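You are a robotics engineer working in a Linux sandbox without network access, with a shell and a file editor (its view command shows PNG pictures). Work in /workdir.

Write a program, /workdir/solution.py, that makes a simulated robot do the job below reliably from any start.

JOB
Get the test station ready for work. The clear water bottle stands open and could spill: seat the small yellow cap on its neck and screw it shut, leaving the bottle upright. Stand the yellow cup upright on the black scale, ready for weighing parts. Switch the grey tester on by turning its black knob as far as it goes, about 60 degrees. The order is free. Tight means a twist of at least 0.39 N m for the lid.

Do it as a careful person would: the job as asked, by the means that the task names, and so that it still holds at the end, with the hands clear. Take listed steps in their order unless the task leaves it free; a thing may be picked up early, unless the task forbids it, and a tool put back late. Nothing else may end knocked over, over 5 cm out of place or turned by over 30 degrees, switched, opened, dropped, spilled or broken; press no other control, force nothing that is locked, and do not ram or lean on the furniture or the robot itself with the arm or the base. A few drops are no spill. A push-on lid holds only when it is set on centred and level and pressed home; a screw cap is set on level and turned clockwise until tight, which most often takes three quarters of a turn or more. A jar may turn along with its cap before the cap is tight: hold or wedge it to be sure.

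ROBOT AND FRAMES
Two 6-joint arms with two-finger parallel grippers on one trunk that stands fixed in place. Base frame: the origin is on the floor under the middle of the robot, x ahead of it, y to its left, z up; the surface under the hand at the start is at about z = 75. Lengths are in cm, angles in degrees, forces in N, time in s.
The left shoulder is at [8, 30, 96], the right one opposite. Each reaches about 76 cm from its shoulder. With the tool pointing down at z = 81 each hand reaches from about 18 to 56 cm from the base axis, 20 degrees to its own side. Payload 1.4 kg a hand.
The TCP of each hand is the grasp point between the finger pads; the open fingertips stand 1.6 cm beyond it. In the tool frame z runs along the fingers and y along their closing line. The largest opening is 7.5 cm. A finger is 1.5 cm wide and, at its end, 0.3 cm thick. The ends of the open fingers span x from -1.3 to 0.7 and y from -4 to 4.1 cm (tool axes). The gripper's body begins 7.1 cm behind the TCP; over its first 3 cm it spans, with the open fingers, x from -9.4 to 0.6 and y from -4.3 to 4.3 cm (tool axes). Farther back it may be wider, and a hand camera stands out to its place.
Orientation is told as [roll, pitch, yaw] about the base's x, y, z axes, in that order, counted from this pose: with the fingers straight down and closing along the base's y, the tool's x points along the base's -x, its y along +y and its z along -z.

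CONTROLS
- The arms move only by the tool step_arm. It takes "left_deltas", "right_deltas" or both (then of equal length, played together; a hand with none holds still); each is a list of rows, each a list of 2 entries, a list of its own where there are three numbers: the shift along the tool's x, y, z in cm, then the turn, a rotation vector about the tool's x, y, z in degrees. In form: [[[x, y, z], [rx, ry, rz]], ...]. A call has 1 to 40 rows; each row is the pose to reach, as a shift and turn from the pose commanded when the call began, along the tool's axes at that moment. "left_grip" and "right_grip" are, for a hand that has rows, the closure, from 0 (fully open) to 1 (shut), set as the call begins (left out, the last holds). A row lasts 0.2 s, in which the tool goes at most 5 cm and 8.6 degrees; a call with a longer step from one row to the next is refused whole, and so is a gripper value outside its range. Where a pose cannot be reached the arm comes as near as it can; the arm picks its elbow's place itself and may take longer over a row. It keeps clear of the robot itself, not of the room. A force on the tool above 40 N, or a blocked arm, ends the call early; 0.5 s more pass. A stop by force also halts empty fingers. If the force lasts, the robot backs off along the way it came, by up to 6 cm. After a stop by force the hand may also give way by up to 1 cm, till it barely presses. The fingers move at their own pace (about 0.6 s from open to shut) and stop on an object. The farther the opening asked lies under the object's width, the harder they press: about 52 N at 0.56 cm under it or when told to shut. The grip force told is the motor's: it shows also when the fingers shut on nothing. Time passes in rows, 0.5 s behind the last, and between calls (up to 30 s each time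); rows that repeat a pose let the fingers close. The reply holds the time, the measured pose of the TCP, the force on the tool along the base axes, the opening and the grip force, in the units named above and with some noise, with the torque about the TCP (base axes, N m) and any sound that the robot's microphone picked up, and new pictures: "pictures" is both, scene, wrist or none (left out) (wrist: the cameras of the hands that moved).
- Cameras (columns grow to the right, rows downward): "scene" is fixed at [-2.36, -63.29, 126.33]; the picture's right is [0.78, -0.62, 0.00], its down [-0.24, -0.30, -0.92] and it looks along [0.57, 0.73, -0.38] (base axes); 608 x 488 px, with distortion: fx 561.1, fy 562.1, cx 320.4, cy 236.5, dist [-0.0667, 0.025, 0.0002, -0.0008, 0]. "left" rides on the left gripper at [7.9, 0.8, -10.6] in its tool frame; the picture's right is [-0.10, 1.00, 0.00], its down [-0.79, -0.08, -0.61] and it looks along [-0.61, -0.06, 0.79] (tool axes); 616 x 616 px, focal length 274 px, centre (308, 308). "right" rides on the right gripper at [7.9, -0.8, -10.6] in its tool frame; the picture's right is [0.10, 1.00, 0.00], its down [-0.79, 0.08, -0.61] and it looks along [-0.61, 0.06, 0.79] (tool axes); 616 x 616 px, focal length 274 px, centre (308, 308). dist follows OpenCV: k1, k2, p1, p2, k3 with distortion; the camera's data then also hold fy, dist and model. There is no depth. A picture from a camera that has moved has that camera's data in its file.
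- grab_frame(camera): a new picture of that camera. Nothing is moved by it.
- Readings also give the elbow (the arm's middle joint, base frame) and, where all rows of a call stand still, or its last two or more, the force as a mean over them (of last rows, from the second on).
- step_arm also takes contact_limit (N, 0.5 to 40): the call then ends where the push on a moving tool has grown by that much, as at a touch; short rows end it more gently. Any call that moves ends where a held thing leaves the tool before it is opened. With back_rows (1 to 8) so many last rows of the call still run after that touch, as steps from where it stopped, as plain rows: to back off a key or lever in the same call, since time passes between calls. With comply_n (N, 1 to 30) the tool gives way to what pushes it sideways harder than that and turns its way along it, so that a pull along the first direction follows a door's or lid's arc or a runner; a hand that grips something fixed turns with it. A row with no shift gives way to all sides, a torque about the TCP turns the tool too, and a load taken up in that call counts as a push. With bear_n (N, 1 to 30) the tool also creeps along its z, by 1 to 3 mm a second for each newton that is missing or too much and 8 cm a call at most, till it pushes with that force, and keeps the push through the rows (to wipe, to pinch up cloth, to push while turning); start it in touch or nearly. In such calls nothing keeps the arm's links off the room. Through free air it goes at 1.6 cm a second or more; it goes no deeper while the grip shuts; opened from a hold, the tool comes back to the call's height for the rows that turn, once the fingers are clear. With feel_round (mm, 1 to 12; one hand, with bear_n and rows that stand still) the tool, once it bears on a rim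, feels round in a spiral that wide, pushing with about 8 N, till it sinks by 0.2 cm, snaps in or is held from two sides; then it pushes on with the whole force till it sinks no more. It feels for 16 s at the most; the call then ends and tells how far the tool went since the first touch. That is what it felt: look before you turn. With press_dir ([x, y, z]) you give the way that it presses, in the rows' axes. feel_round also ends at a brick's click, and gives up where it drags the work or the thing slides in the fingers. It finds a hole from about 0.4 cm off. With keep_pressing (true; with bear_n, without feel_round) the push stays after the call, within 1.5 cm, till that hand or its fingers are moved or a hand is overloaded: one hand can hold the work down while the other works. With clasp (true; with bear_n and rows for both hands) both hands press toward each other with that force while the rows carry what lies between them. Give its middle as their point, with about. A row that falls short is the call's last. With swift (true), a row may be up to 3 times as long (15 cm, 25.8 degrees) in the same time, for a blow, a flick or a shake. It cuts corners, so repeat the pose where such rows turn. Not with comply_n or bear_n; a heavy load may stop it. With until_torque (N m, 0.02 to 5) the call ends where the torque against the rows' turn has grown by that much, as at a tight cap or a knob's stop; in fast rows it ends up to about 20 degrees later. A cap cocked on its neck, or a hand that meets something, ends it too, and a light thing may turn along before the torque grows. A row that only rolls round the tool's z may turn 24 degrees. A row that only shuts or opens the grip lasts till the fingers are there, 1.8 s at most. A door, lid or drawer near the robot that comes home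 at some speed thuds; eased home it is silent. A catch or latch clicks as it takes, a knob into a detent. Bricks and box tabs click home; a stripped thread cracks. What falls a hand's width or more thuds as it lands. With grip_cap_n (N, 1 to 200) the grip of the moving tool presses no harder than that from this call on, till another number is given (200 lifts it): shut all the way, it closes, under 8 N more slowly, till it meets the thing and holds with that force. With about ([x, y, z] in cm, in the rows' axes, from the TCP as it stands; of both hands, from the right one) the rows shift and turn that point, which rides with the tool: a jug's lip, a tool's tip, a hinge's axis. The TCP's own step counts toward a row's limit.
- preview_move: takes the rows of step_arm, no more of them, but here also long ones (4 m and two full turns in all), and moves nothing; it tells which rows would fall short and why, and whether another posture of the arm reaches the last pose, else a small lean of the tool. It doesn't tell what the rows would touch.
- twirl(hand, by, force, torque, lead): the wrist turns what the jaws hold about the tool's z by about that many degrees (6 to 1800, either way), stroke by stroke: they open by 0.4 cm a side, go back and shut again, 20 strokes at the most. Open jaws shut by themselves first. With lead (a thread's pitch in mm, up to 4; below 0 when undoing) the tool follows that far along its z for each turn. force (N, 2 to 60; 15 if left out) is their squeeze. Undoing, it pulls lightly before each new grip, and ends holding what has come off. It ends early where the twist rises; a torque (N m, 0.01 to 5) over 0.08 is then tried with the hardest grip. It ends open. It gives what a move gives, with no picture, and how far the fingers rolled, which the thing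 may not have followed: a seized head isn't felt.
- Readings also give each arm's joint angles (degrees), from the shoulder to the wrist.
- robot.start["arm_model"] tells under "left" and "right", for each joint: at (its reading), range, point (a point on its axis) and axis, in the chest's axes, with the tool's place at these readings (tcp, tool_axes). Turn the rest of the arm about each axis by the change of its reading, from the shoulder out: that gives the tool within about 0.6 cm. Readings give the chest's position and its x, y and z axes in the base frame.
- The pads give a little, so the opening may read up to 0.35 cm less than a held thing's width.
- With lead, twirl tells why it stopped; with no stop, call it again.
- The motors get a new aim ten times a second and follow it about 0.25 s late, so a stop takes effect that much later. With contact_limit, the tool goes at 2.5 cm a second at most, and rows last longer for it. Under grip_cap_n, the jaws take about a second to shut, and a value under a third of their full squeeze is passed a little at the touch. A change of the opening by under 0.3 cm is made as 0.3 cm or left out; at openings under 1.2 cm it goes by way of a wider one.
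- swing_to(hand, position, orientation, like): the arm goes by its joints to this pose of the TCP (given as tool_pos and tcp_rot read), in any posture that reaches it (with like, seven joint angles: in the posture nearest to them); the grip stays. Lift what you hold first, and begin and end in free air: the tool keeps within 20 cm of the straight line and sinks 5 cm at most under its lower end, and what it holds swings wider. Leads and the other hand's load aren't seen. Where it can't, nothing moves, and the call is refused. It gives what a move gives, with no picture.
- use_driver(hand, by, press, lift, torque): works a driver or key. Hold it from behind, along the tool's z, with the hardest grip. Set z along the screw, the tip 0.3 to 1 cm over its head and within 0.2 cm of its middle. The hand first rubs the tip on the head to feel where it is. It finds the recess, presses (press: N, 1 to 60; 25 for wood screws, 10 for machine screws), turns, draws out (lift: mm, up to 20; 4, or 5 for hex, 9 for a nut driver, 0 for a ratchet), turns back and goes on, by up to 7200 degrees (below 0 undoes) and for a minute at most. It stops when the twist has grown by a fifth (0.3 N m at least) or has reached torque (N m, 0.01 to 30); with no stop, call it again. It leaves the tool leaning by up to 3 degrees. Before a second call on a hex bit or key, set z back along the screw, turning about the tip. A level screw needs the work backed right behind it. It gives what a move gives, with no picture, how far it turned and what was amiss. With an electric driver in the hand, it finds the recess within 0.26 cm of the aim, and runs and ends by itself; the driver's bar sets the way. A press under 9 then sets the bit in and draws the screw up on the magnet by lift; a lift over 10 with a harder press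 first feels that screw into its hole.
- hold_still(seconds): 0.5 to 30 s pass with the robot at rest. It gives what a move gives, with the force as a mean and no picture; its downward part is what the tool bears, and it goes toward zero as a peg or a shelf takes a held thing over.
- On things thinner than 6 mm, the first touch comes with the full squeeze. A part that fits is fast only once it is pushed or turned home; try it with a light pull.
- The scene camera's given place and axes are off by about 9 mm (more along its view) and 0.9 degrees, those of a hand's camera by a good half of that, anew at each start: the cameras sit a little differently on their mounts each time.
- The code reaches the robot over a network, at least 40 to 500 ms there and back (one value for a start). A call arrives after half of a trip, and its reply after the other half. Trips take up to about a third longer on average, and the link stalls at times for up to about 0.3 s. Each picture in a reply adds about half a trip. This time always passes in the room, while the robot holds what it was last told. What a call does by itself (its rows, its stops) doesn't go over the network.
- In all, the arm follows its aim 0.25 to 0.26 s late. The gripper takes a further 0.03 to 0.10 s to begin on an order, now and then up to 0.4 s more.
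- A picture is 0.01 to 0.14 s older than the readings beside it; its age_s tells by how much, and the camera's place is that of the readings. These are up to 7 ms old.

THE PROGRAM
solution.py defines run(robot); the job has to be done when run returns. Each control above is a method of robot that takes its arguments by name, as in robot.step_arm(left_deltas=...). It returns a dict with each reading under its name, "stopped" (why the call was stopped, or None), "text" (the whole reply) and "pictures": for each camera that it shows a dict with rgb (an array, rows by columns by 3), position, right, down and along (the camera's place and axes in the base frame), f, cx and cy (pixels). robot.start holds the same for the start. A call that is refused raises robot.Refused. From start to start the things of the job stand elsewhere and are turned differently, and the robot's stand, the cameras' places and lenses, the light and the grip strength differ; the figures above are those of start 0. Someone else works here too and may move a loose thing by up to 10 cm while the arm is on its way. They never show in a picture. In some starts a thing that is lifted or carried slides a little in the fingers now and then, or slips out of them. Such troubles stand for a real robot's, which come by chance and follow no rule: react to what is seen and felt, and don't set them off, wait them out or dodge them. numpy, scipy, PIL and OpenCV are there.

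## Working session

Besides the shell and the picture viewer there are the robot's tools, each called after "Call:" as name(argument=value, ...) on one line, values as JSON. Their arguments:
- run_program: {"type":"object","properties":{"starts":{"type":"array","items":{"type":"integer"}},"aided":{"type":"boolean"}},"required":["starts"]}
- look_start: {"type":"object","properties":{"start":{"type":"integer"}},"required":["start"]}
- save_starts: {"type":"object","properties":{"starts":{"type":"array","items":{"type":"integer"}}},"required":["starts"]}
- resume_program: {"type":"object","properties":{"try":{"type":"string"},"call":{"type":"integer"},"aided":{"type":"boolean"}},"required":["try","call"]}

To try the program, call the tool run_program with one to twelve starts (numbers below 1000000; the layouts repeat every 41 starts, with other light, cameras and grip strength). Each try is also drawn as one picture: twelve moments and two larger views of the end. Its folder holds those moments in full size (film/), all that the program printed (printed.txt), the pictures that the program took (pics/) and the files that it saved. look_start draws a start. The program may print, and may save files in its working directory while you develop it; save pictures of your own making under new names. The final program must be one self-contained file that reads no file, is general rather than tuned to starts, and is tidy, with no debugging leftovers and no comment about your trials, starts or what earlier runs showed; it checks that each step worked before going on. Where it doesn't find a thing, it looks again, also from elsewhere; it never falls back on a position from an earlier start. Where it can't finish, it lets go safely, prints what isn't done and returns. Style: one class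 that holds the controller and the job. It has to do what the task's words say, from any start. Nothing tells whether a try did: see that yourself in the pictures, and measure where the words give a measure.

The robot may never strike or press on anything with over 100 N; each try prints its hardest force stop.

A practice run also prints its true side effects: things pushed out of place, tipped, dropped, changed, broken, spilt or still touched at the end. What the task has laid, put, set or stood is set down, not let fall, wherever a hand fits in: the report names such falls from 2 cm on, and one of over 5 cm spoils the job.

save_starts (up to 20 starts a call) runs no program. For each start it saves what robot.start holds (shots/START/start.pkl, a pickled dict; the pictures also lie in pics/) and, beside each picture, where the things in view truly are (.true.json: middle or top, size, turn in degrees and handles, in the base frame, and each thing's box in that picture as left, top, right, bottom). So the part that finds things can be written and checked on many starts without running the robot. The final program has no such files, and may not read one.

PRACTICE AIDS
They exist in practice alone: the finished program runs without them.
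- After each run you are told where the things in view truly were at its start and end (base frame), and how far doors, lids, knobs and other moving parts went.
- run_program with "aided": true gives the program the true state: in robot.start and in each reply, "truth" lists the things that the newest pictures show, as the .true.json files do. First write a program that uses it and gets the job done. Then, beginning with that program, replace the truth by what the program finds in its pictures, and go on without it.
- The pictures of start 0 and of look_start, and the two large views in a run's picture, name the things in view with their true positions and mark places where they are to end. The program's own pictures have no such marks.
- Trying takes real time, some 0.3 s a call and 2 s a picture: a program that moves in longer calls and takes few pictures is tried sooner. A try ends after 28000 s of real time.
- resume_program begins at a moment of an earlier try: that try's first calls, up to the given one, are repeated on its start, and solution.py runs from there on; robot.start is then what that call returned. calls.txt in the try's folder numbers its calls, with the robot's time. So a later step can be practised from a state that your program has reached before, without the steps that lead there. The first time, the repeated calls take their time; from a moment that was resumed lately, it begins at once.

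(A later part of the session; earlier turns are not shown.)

```bash
cd /workdir; cat src/e_steps.py
```

```text
    # Taking and putting down

    def hand_with(self, name):
        return next((hand for hand in SIDE if self.held[hand] == name), None)

    def best_heading(self, hand, name, grasp, feet, first=0, **options):
        """For each foot, the cost and the heading of the best way in to a thing there, from its first stop on."""
        feet = np.reshape(feet, (-1, 1, 3))
        radial = bearing(feet - arm_base(hand))
        headings = radial + np.arange(-90, 91, 3.0 if name == "cap" else 6.0)
        least = {name: None, "moved " + name: None, "scale": -1.0 if self.held[hand] else 0.3, "bottle": 0.4}
        stops = way_in(name, placed(grasp, feet, headings))[..., first:, :]
        cost = self.risk(hand, stops, least, gap=GRIPS[name][0], **options).mean(-1) + ((headings - radial) / 60) ** 2
        return cost.min(1), headings[np.arange(len(feet)), cost.argmin(1)]

    def come_in(self, hand, name, grasp, heading):
        """Brings the open fingers round a thing, looking at it from each stop of the way."""
        self.grip(hand, GRIPS[name][0])
        for k, go in enumerate((self.travel, self.reach)):
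            go(hand, way_in(name, placed(grasp, self.foot(name), heading))[k])
            if name == "bottle":
                # From so low only the label shows, so the hand above keeps an eye on the neck.
                self.look(hand)
                self.sight(OTHER[hand], "neck")
            else:
                self.sight(hand, name)
        self.way_out[hand] = [self.pose(hand)]
        self.reach(hand, placed(grasp, self.foot(name), heading))

    def take(self, hand, name, grasp, heading):
        self.come_in(hand, name, grasp, heading)
        self.grasp[hand], self.held[hand] = grasp_of(self.pose(hand), self.foot(name)), name
        self.squeeze(hand)

    def squeeze(self, hand):
        """Shuts the fingers on the thing to hold; on the neck only once the cap is felt there."""
        name = self.held[hand]
        _, thinnest, widest, force = GRIPS[name]
        for gap in (2.6, 0.0) if name == "neck" else (0.0,):
            self.grip(hand, gap, force)
            if not thinnest < self.gap(hand) < widest:
                raise RuntimeError(f"the fingers have missed the {name}")

    def lift(self, hand):
        self.way_out[hand], self.lifted[hand] = [], True
        self.move(hand, shifted(self.pose(hand), 4.2 * UP), 0.5)
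        self.check_grasp(hand)

    def let_go(self, hand):
        name, self.held[hand], self.lifted[hand] = self.held[hand], None, False
        self.grip(hand, GRIPS[name][0])
        self.way_out[hand] = [way_in(name, self.pose(hand))[1]]
        self.withdraw(hand)

    def put_down(self, hand, spots, extra=0.0):
        """Sets the held thing on the best of these spots, each with its extra cost."""
        name = self.held[hand]
        for _ in range(2):
            cost, headings = self.best_heading(hand, name, self.grasp[hand], spots, first=1)
            spot, heading = chosen(zip(cost + extra, spots, headings), f"the {name} can't be set down as it is held")
            self.travel(hand, placed(self.grasp[hand], spot + 2.4 * UP, heading), 1.2)
            self.check_grasp(hand)
        down = placed(self.grasp[hand], spot, heading)
        self.reach(hand, shifted(down, 0.8 * UP), within=0.25)
        self.move(hand, shifted(down, -0.8 * UP), 0.2, free=False)
        self.state, self.doubt = self.afresh(name, spot, 0.0, spot[2] - TABLE)
        self.let_go(hand)
        self.sight(hand, name)

    # The tester

    def push_poses(self, end, angles, higher=0.2):
        """Poses by which the shut fingertips push the knob's upper (1) or lower (-1) end clockwise."""
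        corner = 0.7 * abs(facing(angles[..., 0], angles[..., 1], angles[..., 2])[..., None, :, 0])
        points = (PUSH_WAY[:, :3] + corner * [-1, 1, 0]) * [1, end, 1] + (KNOB_HEIGHT + end * 0.95 + higher) * UP
        tips = np.outer(PUSH_WAY[:, 3] + FINGERTIP[2], UP)
        return posed(self.point("tester", points), (angles + [self.heading("tester"), 0, 0])[..., None, :], tips)

    def push_plans(self):
        """The fingers push with their edge, coming from the front, or with their end, coming from the side."""
        around = block(np.arange(-20, 21, 5.0), np.arange(-15, 21, 5.0), np.arange(-20, 21, 10.0))
        for hand, end, (usual, extra) in itertools.product(SIDE, (-1, 1), (((22, 65, 85), 0.0), ((68, 62, -85), 3.0))):
            angles = (around + usual) * [-end, 1, -end]
            cost = self.risk(hand, self.push_poses(end, angles), {"tester": 0.1}, gap=0.0, other=()).mean(-1)
            cost += extra + (norm(around) / 20) ** 2
            yield cost.min(), hand, end, angles[cost.argmin()]

    def knob_view(self, hand, near):
        """A pose at or close to the given one from which the camera has the knob's face before it."""
        knob = self.point("tester", KNOB_HEIGHT * UP)
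        angles = block(np.arange(-50, 51, 10.0) + self.heading("tester"), (45, 55, 65), np.arange(-90, 91, 30.0))
        poses = np.vstack([near] + [posed(knob, angles, (2.0, 0.0, far)) for far in (7.0, 11.0)])
        sight = unit(knob - self.camera(hand, self.solve(hand, poses))["place"]) @ about(2, self.heading("tester"))
        cost = self.risk(hand, poses) + np.sqrt(span(change(near, poses))) + 100 * np.maximum(0.75 - sight[:, 0], 0)
        return poses[cost.argmin()]

    def knob_angle(self, hand):
        """How far the knob's white pointer stands from OFF in the last picture."""
        angles = np.arange(-20.0, 81.0)
        stripe = block((-1.72,), (-0.18, 0.0, 0.18), np.linspace(0.4, 1.05, 6))
        tail = block((-1.72,), (-0.12, 0.0, 0.12), np.linspace(-1.1, 0.1, 6))
        middles = block((0.0,), *[np.linspace(-0.24, 0.24, 9)] * 2) + KNOB_HEIGHT * UP
        points = np.vstack([stripe, tail]) @ flip(about(0, angles - 30)) + middles[:, None, None]
        pixels = project(self.view[hand], self.point("tester", points))
        level = sample(self.view[hand]["grey"], pixels).reshape(len(middles), len(angles), 6, 6).mean(-1)
        score = level[..., 1] - level[..., [0, 2]].min(-1) / 2 - level[..., 3:].mean(-1) / 2
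        score = (score * in_sight(self.view[hand], pixels).all(-1)).max(0)
        return angles[score.argmax()] if score.max() > 15 else np.nan

    def knob_is_on(self, hand, near):
        """The knob is seen at its stop, or nearly there after its detent has clicked."""
        self.travel(hand, self.knob_view(hand, near))
        self.sight(hand, "tester")
        return self.knob_angle(hand) > (48 if self.clicks else 56)

    def push_knob(self, hand, end, angles, higher, force):
        for k, go in enumerate((self.travel, self.reach)):
            go(hand, self.push_poses(end, angles, higher)[k])
            self.look(hand)
        clear, _, start, touch, done, back = self.push_poses(end, angles, higher)
        self.way_out[hand] = [clear, back]
        self.reach(hand, start)
        self.move(hand, touch, 0.3, free=False)
        self.press(hand, np.linspace(touch, done, 12), force * unit((done - touch)[:3]), rise=12)
        self.withdraw(hand)

    def switch_on(self):
        self.find("bottle", "tester")
        hand, end, angles = chosen(self.push_plans(), "no arm reaches the knob")
        self.park(OTHER[hand])
        self.grip(hand, 0.0, 20.0)
        pushes = list(PUSHES)
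        while not self.knob_is_on(hand, self.push_poses(end, angles)[0]):
            if not pushes:
                raise RuntimeError("the knob does not go to its stop")
            self.push_knob(hand, end, angles, *pushes.pop(0))

    # The cup

    def cup_on_pan(self):
        return norm(self.foot("cup") - self.point("scale", PAN_MIDDLE)) < 4.8 and self.foot("cup")[2] > TABLE + 1

    def pan_spots(self, hand):
        """Places on the pan from its middle toward the arm, with what each costs."""
        middle, short = self.point("scale", PAN_MIDDLE), np.arange(0, 4.6, 0.5)
        return middle + np.outer(short, unit((arm_base(hand) - middle) * [1, 1, 0])), 2.0 * short + 6.0 * np.maximum(short - 3, 0) ** 2

    def cup_plans(self):
        for hand, side, pitch in itertools.product(SIDE, (-1, 1), (25, 35, 45, 55, 62, 68, 74, 78)):
            grasp, (spots, extra) = rim_grasp(side, pitch), self.pan_spots(hand)
            cost, heading = self.best_heading(hand, "cup", grasp, self.foot("cup"), other=())
            extra += self.best_heading(hand, "cup", grasp, spots, first=1, other=())[0]
            yield cost[0] + extra.min() + ((pitch - 35) / 25) ** 2, hand, grasp, heading[0]

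    def weigh_cup(self):
        self.find("bottle", "scale", "cup")
        hand = self.hand_with("cup")
        if not hand:
            if self.cup_on_pan():
                return
            hand, grasp, heading = chosen(self.cup_plans(), "no arm can take the cup to the scale")
            self.park(OTHER[hand])
            self.take(hand, "cup", grasp, heading)
            self.lift(hand)
        self.put_down(hand, *self.pan_spots(hand))
        if not self.cup_on_pan():
            raise RuntimeError("the cup does not stand on the pan")

    def confirm_cup(self):
        if not self.hand_with("cup"):
            self.search("cup")
        self.weigh_cup()

    # The bottle

    def holds(self, hand):
        """Costs and headings, the best first, at which a hand can hold the bottle."""
        turns = np.arange(-72, 73, 6.0)
        headings = bearing(self.foot("bottle") - arm_base(hand)) + turns
        poses = way_in("bottle", placed(BOTTLE_GRASP, self.foot("bottle"), headings))
        least = {"bottle": None, "moved bottle": None, "cap": None}
        cost = self.risk(hand, poses, least, gap=MAX_GAP, other=()).mean(-1) + (turns / 40) ** 2
        return [(cost[k], headings[k]) for k in np.argsort(cost) if np.isfinite(cost[k])]

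    def twist_plans(self, hand, pitch):
        """Headings for the hand that holds the bottle, and the first and last one of this hand's strokes."""
        headings = bearing(self.foot("bottle") - arm_base(hand)) + np.arange(100, -101, -5.0)
        poses = way_in("neck", placed(neck_grasp(pitch), self.foot("bottle"), headings))
        for extra, hold in self.holds(OTHER[hand])[:7:2]:
            other = self.solve(OTHER[hand], placed(BOTTLE_GRASP, self.foot("bottle"), hold)), MAX_GAP
            least = {"bottle": None, "moved bottle": None, "cap": None}
            cost = self.risk(hand, poses, least, gap=GRIPS["neck"][0], other=other).mean(-1)
            cost += extra + ((pitch - 42) / 8) ** 2
            yield min((cost[i:i + n].mean() + (15 - n) ** 2 / 8, hand, pitch, hold, headings[i], headings[i + n - 1])
                      for n in range(7, 15) for i in range(len(headings) - n))

    def cap_plans(self):
        """Where the bottle stands close to the cap, the hand may lean away from it."""
        for hand, pitch in itertools.product(SIDE, CAP_PITCHES):
            twist = min(self.twist_plans(hand, pitch), default=[np.inf])[0]
            for lean in (0, -5, 5, -10, 10):
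                grasp = leaned(shifted(cap_grasp(pitch), 0.035 * abs(lean) * UP), [lean, 0, 0])
                cost, heading = self.best_heading(hand, "cap", grasp, self.foot("cap"), other=())
                yield cost[0] + twist + (lean / 3) ** 2, hand, grasp, heading[0]

    def fetch_cap(self):
        self.find("cap")
        hand, grasp, heading = chosen(self.cap_plans(), "no arm can take the cap to the bottle")
        self.park(OTHER[hand])
        self.take(hand, "cap", grasp, heading)
        self.grasp[hand] = squared(self.grasp[hand])
        self.lift(hand)

    def on_neck(self, hand, heading, lift=0.0):
        """The poses with these headings in which the hand holds the cap that far above its seat."""
        height = CAP_SEATED * (self.held[hand] == "cap") + lift
        return placed(self.grasp[hand], self.foot("neck") + height * UP, heading)

    def neck_gap(self, hand):
        return cap_gap(self.frame(hand, self.photograph(hand)), self.foot("neck"))

    def check_seat(self, hand):
        self.cap_seated = bool(self.neck_gap(hand) < SEATED_GAP)
        self.lifted[hand] = not self.cap_seated
        return self.cap_seated

    def seat_way(self, hand, heading, more):
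        """The poses by which the held cap goes on to the neck, its edge dipped by this share more than usual."""
        return np.array([placed(leaned(self.grasp[hand], [0, -dip * (1 + more), 0]),
                                self.foot("neck") + about(2, heading) @ [ahead, 0, CAP_SEATED + lift], heading)
                         for ahead, lift, dip in SEAT_WAY])

    def seat_cap(self, hand, first, last):
        """Hooks the cap's dipped edge behind the neck, levels it so that it sinks on, and starts the thread."""
        headings = np.arange(first, last + 10, -10.0)
        first = next((h for h in headings if self.allowed(hand, shifted(self.seat_way(hand, h, 0.3), -0.5 * UP))), first)
        self.way_out[hand] = [self.on_neck(hand, first, 4.0)]
        for more in (0.0, 0.3, -0.2, 0.3):
            for lift in (4.0, 1.8):
                self.reach(hand, self.on_neck(hand, first, lift))
                self.sight(hand, "neck")
                self.check_grasp(hand, anew=False)
            over, *way = self.seat_way(hand, first, more)
            self.reach(hand, over, 0.3)
            self.move(hand, way[0], 0.25, free=False)
            self.press(hand, np.vstack([np.linspace(a, b, 10)[1:] for a, b in zip(way, way[1:])]), -1.0 * UP, rise=4)
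            if self.check_seat(hand):
                self.stroke(hand, first, last, until_torque=0.45)
                if self.check_seat(hand):
                    return
                self.stroke(hand, self.pose(hand)[3], first)
        raise RuntimeError("the cap does not sink on the neck")

    def stroke(self, hand, first, last, **options):
        """Turns the cap between two headings, bearing down on it lightly, and slowly enough to stop in time."""
        headings = np.linspace(first, last, int(abs(last - first) / 2) + 2)
        return self.press(hand, self.on_neck(hand, headings), -2.0 * UP, rise=1, **options)

    def twist(self, hand):
        """The twist between cap and bottle, as both arms feel it."""
        return (self.now[hand + "_torque"][2] - self.now[OTHER[hand] + "_torque"][2]) / 2

    def turn_cap(self, hand, first, last):
        """Makes one stroke, in small steps once the cap resists, and tells whether the twist got well over what is asked."""
        if not self.stroke(hand, first, last, until_torque=0.35) and self.twist(hand) < 0.3:
            return False
        twists = []
        for heading in np.arange(self.pose(hand)[3], last - 4, -3.0)[:12]:
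            self.stroke(hand, heading, heading - 3)
            twists.append(self.twist(hand))
            if twists[-1] > TIGHT or len(twists) > 3 and np.mean(twists[-4:]) > TIGHT - 0.16:
                self.move(hand, self.on_neck(hand, self.pose(hand)[3] + 1, -0.2), free=False)
                return True
        return False

    def tighten(self, hand, pitch, first, last):
        """Takes a deep hold of the cap and turns it, again and again, till it is both felt and seen to be home."""
        self.held[hand], self.grasp[hand] = "neck", neck_grasp(pitch)
        for _ in range(12):
            self.grip(hand, GRIPS["neck"][0])
            self.unsettle("neck", 0.3)
            self.study(hand, self.photograph(hand), ["neck"])
            self.follow(hand, self.on_neck(hand, np.linspace(self.pose(hand)[3], first, 11)))
            self.study(hand, self.photograph(hand), ["neck"])
            self.reach(hand, self.on_neck(hand, first), within=0.3)
            self.squeeze(hand)
            if self.turn_cap(hand, first, last) and self.neck_gap(hand) < HOME_GAP:
                return
        raise RuntimeError("the cap does not get tight")

    def come_to_neck(self):
        """Plans the work on the bottle and brings the hand that is to turn the cap above the neck."""
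        hand = self.hand_with("cap")
        choices = [(hand, self.grasp[hand][4])] if hand else itertools.product(SIDE, CAP_PITCHES)
        plans = (plan for choice in choices for plan in self.twist_plans(*choice))
        hand, pitch, hold, first, last = chosen(plans, "the bottle is not within reach of both arms")
        self.park(OTHER[hand])
        self.travel(hand, way_in("neck", placed(neck_grasp(pitch), self.foot("bottle"), first))[0])
        self.known["neck"] = self.known["bottle"]
        self.sight(hand, "neck")
        return hand, pitch, hold, first, last

    def close_bottle(self):
        self.find("bottle")
        if not self.hand_with("cap") and (self.cap_seated or not self.attempt(self.find, "cap")):
            self.cap_seated = bool(self.neck_gap(self.come_to_neck()[0]) < RIM_GAP)
            self.forget("cap", self.foot("bottle"))
        if not self.hand_with("cap") and not self.cap_seated:
            self.fetch_cap()
        hand, pitch, hold, first, last = self.come_to_neck()
        self.take(OTHER[hand], "bottle", BOTTLE_GRASP, hold)
        self.unsettle("neck", 1.0)
        if self.cap_seated:
            self.come_in(hand, "neck", neck_grasp(pitch), first)
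        else:
            self.seat_cap(hand, first, last)
        self.tighten(hand, pitch, first, last)
        self.let_go(hand)
        self.let_go(OTHER[hand])
        self.sight(hand, "neck")

    # The whole job

    def free_hands(self, keep=None):
        """Takes the hands out of tight places and sets down or lets go of all but the thing to keep."""
        for hand in sorted(SIDE, key=lambda h: self.held[h] == "bottle"):
            if self.held[hand] and not self.lifted[hand]:
                self.let_go(hand)
            self.withdraw(hand)
        for hand, name in self.held.items():
            if name:
                self.check_grasp(hand)
                if name != keep:
                    self.put_down(hand, self.foot(name)[None])

    def attempt(self, step, *arguments):
        try:
            step(*arguments)
        except (RuntimeError, self.robot.Refused) as trouble:
            print(f"Trouble: {trouble}.")
            return False
        return True

    def achieve(self, name, step):
        """Tries a step a few times, each time with nothing in the hands but the step's own thing."""
        return any(self.attempt(self.free_hands, name) and self.attempt(step) for _ in range(4))

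    def work(self):
        self.attempt(self.survey)
        for name in THINGS:
            self.attempt(self.find, name)
        steps = (("tester", self.switch_on), ("cup", self.weigh_cup), ("cap", self.close_bottle))
        done = {name: self.achieve(name, step) for name, step in steps}
        done.update((name, self.achieve(name, step)) for name, step in steps[::2] if not done[name])
        done["cup"] = self.achieve("cup", self.confirm_cup)
        self.attempt(self.free_hands)
        for hand in SIDE:
            self.attempt(self.park, hand)
        lacks = {"tester": "the tester is not on", "cup": "the cup is not on the scale", "cap": "the bottle is not shut"}
        lacks = [lack for name, lack in lacks.items() if not done[name]]
        print("Not done: " + "; ".join(lacks) + "." if lacks else "The test station is ready.")


def run(robot):
    Job(robot).work()
```

```bash
cd /workdir; cat src/a_geom.py; cat dev/hooks.py
```

```text
"""Caps the water bottle, stands the cup on the scale and switches the tester on."""
import contextlib
import itertools

import cv2
import numpy as np
from scipy.ndimage import map_coordinates
from scipy.sparse.csgraph import dijkstra
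from scipy.spatial.transform import Rotation

# Lengths are in cm, angles in degrees, forces in N.
SIDE = {"left": 1, "right": -1}
OTHER = {"left": "right", "right": "left"}
TABLE = 75.0
UP = np.array([0.0, 0.0, 1.0])

# An arm's joints in the order: base yaw, shoulder, elbow, wrist pitch, wrist yaw, roll.
UPPER_ARM, FOREARM, WRIST_LINK = 26.4, np.array([24.5, 0.0, 6.0]), 7.4
TCP_FROM_WRIST = np.array([4.4, 0.0, 16.63])
JOINT_LOW = np.array([-140.0, -80.0, 31.0, -85.0, -85.0, -114.0])
JOINT_HIGH = np.array([140.0, 112.0, 165.0, 85.0, 85.0, 114.0])
JOINT_SPARE = np.array([6.0, 5.0, 1.5, 2.0, 2.0, 3.0])  # what a move may take beyond the range that is planned with
STIFFNESS = np.array([1.4, 1.4, 1.4, 0.6, 0.6, 0.6])  # N m for each degree that a joint is held back
TOOL_DOWN = np.diag([-1.0, 1.0, -1.0])
TOOL_ON_WRIST = np.array([[0.0, 0.0, 1.0], [0.0, 1.0, 0.0], [-1.0, 0.0, 0.0]])

# Spheres that fill the hand, as tool x, y, z and radius; a finger's y counts from its pad.
FINGER = np.array(
    [(x, r, z, r) for z, r, xs in (
        (1.25, 0.35, (0.3, -0.6)), (0.1, 0.4, (0.3, -0.8, -1.9)), (-1.5, 0.55, (0.15, -1.8, -3.6)),
        (-3.2, 0.9, (-0.2, -2.7, -5.2)), (-5.3, 1.3, (-0.6, -3.0, -5.5, -8.1))) for x in xs])
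HAND_BODY = np.array(
    [(x, y, -8.2, 1.7) for x in (-1.0, -4.4, -7.8) for y in (-2.8, 0.0, 2.8)]
    + [(-4.4, 0.0, z, 3.2) for z in (-11.5, -15.0, -18.0)]
    + [(8.0, 0.8, -10.9, 1.6), (5.0, 0.5, -12.0, 1.1), (2.0, 0.2, -12.5, 1.1)])


def norm(v, **options):
    return np.linalg.norm(v, axis=-1, **options)


def unit(v):
    return v / (norm(v, keepdims=True) + 1e-12)


def wrap(angle):
    return (angle + 180.0) % 360.0 - 180.0


def bearing(v):
    return np.degrees(np.arctan2(v[..., 1], v[..., 0]))


def about(axis, angle):
    """Rotation matrices about the x, y or z axis (0, 1, 2) for any array of angles."""
    angle = np.radians(angle)
    i, j = (axis + 1) % 3, (axis + 2) % 3
    out = np.zeros(np.shape(angle) + (3, 3))
    out[..., axis, axis] = 1.0
    out[..., i, i] = out[..., j, j] = np.cos(angle)
    out[..., j, i] = np.sin(angle)
    out[..., i, j] = -np.sin(angle)
    return out


def rotation(vector):
    return Rotation.from_rotvec(np.array(vector, float), degrees=True).as_matrix()


def rotvec(matrix):
    return Rotation.from_matrix(matrix).as_rotvec(degrees=True)


def flip(matrix):
    return np.swapaxes(matrix, -1, -2)


def facing(heading, pitch, roll=0.0):
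    """The tool leaning by pitch from straight down toward heading, rolled about its own z."""
    return about(2, heading) @ about(1, -np.asarray(pitch, float)) @ TOOL_DOWN @ about(2, roll)


def axes_of(poses):
    """A pose is the TCP's x, y, z with the tool's heading, pitch and roll."""
    return facing(poses[..., 3], poses[..., 4], poses[..., 5])


def pose_of(tcp, axes):
    heading, pitch = bearing(axes[:, 2]), np.degrees(np.arccos(np.clip(-axes[2, 2], -1, 1)))
    return np.r_[tcp, heading, pitch, bearing(facing(heading, pitch).T @ axes[:, 0])]


def posed(point, angles, tool_point=(0.0, 0.0, 0.0)):
    """The poses with these headings, pitches and rolls that put a point of the tool on a point in the room."""
    angles = np.asarray(angles, float)
    axes = facing(angles[..., 0], angles[..., 1], angles[..., 2])
    tcp = point - (axes @ np.asarray(tool_point)[..., None])[..., 0]
    return np.concatenate([tcp, np.broadcast_to(angles, tcp.shape)], -1)


def shifted(poses, shift):
    shift = np.asarray(shift, float)
    return poses + np.concatenate([shift, np.zeros_like(shift)], -1)


def placed(grasp, foot, heading):
    """The poses with these headings in which a hand has this grasp of a round thing standing at foot."""
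    heading = np.asarray(heading, float)
    tcp = foot + about(2, heading) @ grasp[:3]
    return np.concatenate([tcp, np.broadcast_to(grasp[3:] + heading[..., None] * [1, 0, 0], tcp.shape)], -1)


def grasp_of(pose, foot):
    """A grasp is the hand's pose as seen from the thing's foot, with the heading taken out."""
    return np.r_[(pose[:3] - foot) @ about(2, pose[3]), 0.0, pose[4:]]


def change(start, goal):
    step = goal - start
    return np.concatenate([step[..., :3], wrap(step[..., 3:])], -1)


def span(step):
    """The length of a change of pose, with four degrees for a centimetre."""
    return norm(step * [1, 1, 1, 0.25, 0.25, 0.25])


def arm_base(hand):
    return np.array([6.0, 30.0 * SIDE[hand], 96.0])


def forward(hand, q):
    """The TCP, the tool's axes and the points of the arm for any array of joint angles."""
    frame = about(2, q[..., 0])
    shoulder = arm_base(hand) + 2.0 * frame[..., 0]
    frame = frame @ about(1, q[..., 1])
    elbow = shoulder + UPPER_ARM * frame[..., 2]
    frame = frame @ about(1, q[..., 2] - 90.0)
    knuckle = elbow + frame @ FOREARM
    frame = frame @ about(1, q[..., 3])
    wrist = knuckle + WRIST_LINK * frame[..., 0]
    axes = frame @ about(2, q[..., 4]) @ about(0, q[..., 5]) @ TOOL_ON_WRIST
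    return wrist + axes @ TCP_FROM_WRIST, axes, (shoulder, elbow, knuckle, wrist, wrist + 4.5 * frame[..., 2])


def inverse(hand, tcp, axes):
    """Joint angles for any array of poses; beyond its length the arm points there with too straight an elbow."""
    wrist = tcp - axes @ TCP_FROM_WRIST - arm_base(hand)
    yaw = bearing(wrist)
    local = about(2, -yaw) @ axes @ TOOL_ON_WRIST.T
    dip = np.arctan2(-local[..., 2, 0], local[..., 0, 0])
    out = norm(wrist[..., :2]) - 2.0 - WRIST_LINK * np.cos(dip)
    rise = wrist[..., 2] + WRIST_LINK * np.sin(dip)
    fore = norm(FOREARM)
    cos_bend = np.clip((out ** 2 + rise ** 2 - UPPER_ARM ** 2 - fore ** 2) / (2 * UPPER_ARM * fore), -1, 0.985)
    bend = np.arccos(cos_bend)
    shoulder = np.degrees(np.arctan2(out, rise) - np.arctan2(fore * np.sin(bend), UPPER_ARM + fore * cos_bend))
    elbow = np.degrees(bend + np.arctan2(FOREARM[2], FOREARM[0]))
    return np.stack([yaw, shoulder, elbow, wrap(np.degrees(dip) - shoulder - elbow + 90.0),
                     np.degrees(np.arcsin(np.clip(local[..., 1, 0], -1, 1))),
                     np.degrees(np.arctan2(-local[..., 1, 2], local[..., 1, 1]))], -1)


def joint_slack(q):
    return np.minimum(q - JOINT_LOW, JOINT_HIGH - q).min(-1)


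def dead_band(q):
    """How far each joint trails its aim; the shoulder's friction grows with the arm's reach."""
    tcp, _, (shoulder, elbow, _, wrist, _) = forward("left", q)
    load = norm((elbow + 1.5 * wrist + 0.5 * tcp - 3 * shoulder)[:2]) / 150
    return np.array([0.18, max(0.45, 1.5 * load - 0.2), 0.5, 0.3, 0.32, 0.29])


def box_distance(points, origin, heading, low, high):
    local = (points - origin) @ about(2, heading)
    beyond = np.maximum(np.array(low) - local, local - np.array(high))
    return norm(np.maximum(beyond, 0)) + np.minimum(beyond.max(-1), 0)


def post_distance(points, foot, radius, height):
    beyond = np.stack([norm(points[..., :2] - foot[:2]) - radius, points[..., 2] - foot[2] - height], -1)
    return norm(np.maximum(beyond, 0)) + np.minimum(beyond.max(-1), 0)



# ---- development hooks ----
import pickle as _pk, time as _tm, traceback as _tb
np.set_printoptions(precision=2, suppress=True, linewidth=250)
_LOG = []
_NAMES = {'cap': 'lid', 'cup': 'plastic cup', 'bottle': 'water bottle', 'neck': 'water bottle', 'tester': 'tester power knob', 'scale': 'bench scale'}
_N = [0]
def say(*a):
    with open('log.txt', 'a') as f: print(' '.join(str(x) for x in a).replace('  ', ' ').replace('[ ', '['), file=f)
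def _truth(J, n):
    for t in J.now.get('truth') or []:
        if t['name'] == _NAMES[n]: return t
def _wrap(name, after=None, before=None):
    f = getattr(Job, name)
    def g(self, *a, **k):
        if before: before(self, a, k)
        t = _tm.process_time()
        try: r = f(self, *a, **k)
        except RuntimeError as e:
            if not getattr(e, 'told', 0): say('!!', name, e); e.told = 1
            raise
        if after: after(self, a, k, r, _tm.process_time() - t)
        return r
    g.__name__ = name; setattr(Job, name, g)
def _cmd(J, a, k, r, t):
    h = a[0]; n = J.now
    if 'pictures' in k: _events(J)
    _LOG.append(dict(n=_N[0], hand=h, now={x: v for x, v in n.items() if x != 'pictures'}, pics={c: p['rgb'] for c, p in (n.get('pictures') or {}).items()}, aim=dict(J.aim), state=J.state.copy(), doubt=J.doubt.copy(), held=dict(J.held), grasp=dict(J.grasp), mount=dict(J.mount), known=dict(J.known)))
    extra = [l for l in n["text"].split("\n") if l and not l.startswith(("head pan", "stops so far", 'left_', 'right_', 'chest', 'time_s', 'left joints', 'right joints', 'pict', 'truth'))]
    if extra: say('   TEXT', _N[0], extra)
    if h + '_grip' in k: say(_N[0], f"{n['time_s']:.0f}s grip", h[0], round((1 - k[h + '_grip']) * 7.5, 1), '->', n[h + '_finger_gap'], n[h + '_gripper_force'])
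def _fol(J, a, k, r, t):
    h = a[0]; n = J.now; p = J.pose(h); a = (h, [pose_of(*J.tool(h, a[1][-1])[:2])], len(a[1]))
    say(_N[0], f"{n['time_s']:.0f}s go", h[0], p.round(1), 'miss', change(a[1][-1], p)[:3], change(a[1][-1], p)[3:].round(1), 'F', np.round(n[h + '_ft_force']).astype(int), 'Tz', n[h + '_torque'][2], n[OTHER[h] + '_torque'][2], 'gap', n[h + '_finger_gap'], r or '', *[l for l in n['text'].split('\n') if l.startswith('heard')])
_FUSE = []
def _fuse(J, a, k, r, t): _FUSE.append(f"{a[1]}:{a[2]['support'].min():.1f}:{r[0]:.0f}")
def _study(J, a, k, r, t):
    out = []
    for n in r:
        tr = _truth(J, n)
        out.append(n + (str((J.foot(n) - tr.get('pivot', tr['centre']))[:2]) if tr else str(J.foot(n)[:2].round(1))))
    say(_N[0], '  look', a[0][0], *out, '|', *_FUSE); _FUSE.clear()
    for n in ('cap', 'cup', 'bottle', 'tester'):
        tr = _truth(J, n)
        if tr and (n in J.held.values() or n == 'cap' and J.cap_seated or n == 'tester' and tr['now']) and n in _WATCH: say('      true', n, tr.get('centre'), tr.get('yaw'), tr.get('tilt'), tr.get('now', ''))
_WATCH = ('cap', 'cup', 'bottle')
_wrap('command', _cmd); _wrap('drive', _fol); _wrap('fuse', _fuse); _wrap('study', _study)
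for _n in dir(Job):
    if _n in ('neck_gap', 'knob_angle', 'route', 'turn_cap', 'allowed', 'regain') or _n.startswith(('judge', 'measure')):
        _wrap(_n, lambda J, a, k, r, t, _n=_n: say(_N[0], '  ' + _n, f'{t:.1f}s', len(r) if _n == 'route' else r, (_truth(J, 'tester') or {}).get('now', '') if _n == 'knob_angle' else ''))
    if _n in ('switch_on', 'weigh_cup', 'close_bottle', 'search', 'take', 'put_down', 'let_go', 'push_knob', 'fetch_cap', 'tighten', 'seat_cap', 'right_cup', 'turn_cap_over'):
        _wrap(_n, None, lambda J, a, k, _n=_n: say('==', _n, *[x for x in a[:4] if np.ndim(x) < 2]))
def _chk(J, a, k, r, t):
    h = a[0]
    if not isinstance(r, dict): return say(_N[0], '  grasp', r)
    g = J.grasp[h]; n = J.held[h]; c = np.array([0, 0, {'cap': .65, 'cup': 5, 'bottle': 10.6}[n]]); tr = _truth(J, n); tcp, ax, _ = J.tool(h)
    say(_N[0], '  grasp', n, 'sup', r['support'], r['shown'], 'centre', r['foot'] + r['axes'] @ c, 'was', (c - g[:3]) @ axes_of(g), 'true', (np.array(tr['centre']) - tcp) @ ax if tr else '', 'turn', rotvec(r['axes'] @ axes_of(g)).round(1))
_wrap('check_grasp', _chk)
_chosen = chosen
def chosen(plans, c):
    plans = list(plans); say('  plan', c[:30], round(min([p[0] for p in plans] + [np.inf]), 1), end := ''); r = _chosen(plans, c); say('      ', *[np.round(x, 1) if not isinstance(x, str) else x for x in r]); return r
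_LAST = {}
def _events(J):
    for t in J.now.get('truth') or []:
        n = {'lid': 'cap', 'plastic cup': 'cup', 'water bottle': 'bottle'}.get(t['name'])
        if n:
            c = np.array(t['centre'])
            if n in _LAST and n not in J.held.values() and not _LAST[n][2] and norm(c - _LAST[n][0]) > 0.8: say('EVENT', n, 'moved', _LAST[n][0], '->', c, 'tilt', t.get('tilt'), 'calls', _LAST[n][1], _N[0])
            _LAST[n] = c, _N[0], n in J.held.values()
    for n in J.held.values():
        if n in _LAST: _LAST[n] = _LAST[n][:2] + (True,)
class _Robot:
    def __init__(s, r): s.r = r; s.start = r.start; s.Refused = r.Refused
    def __getattr__(s, n):
        def f(**k):
            _N[0] += 1
            return getattr(s.r, n)(**k)
        return f
_run = run
def run(robot):
    _LOG.append(dict(n=0, now={x: v for x, v in robot.start.items() if x != 'pictures'}, pics={c: p['rgb'] for c, p in robot.start['pictures'].items()}))
    try: _run(_Robot(robot))
    except Exception: say(_tb.format_exc()); print(_tb.format_exc()[-600:])
    finally:
        say('cpu', round(_tm.process_time()), 'calls', _N[0])
        for l in _LOG: l['pics'] = {c: cv2.imencode('.png', p)[1] for c, p in l['pics'].items()} if False else {c: None for c in l['pics']}
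        _pk.dump(_LOG, open('log.pkl', 'wb'))
```

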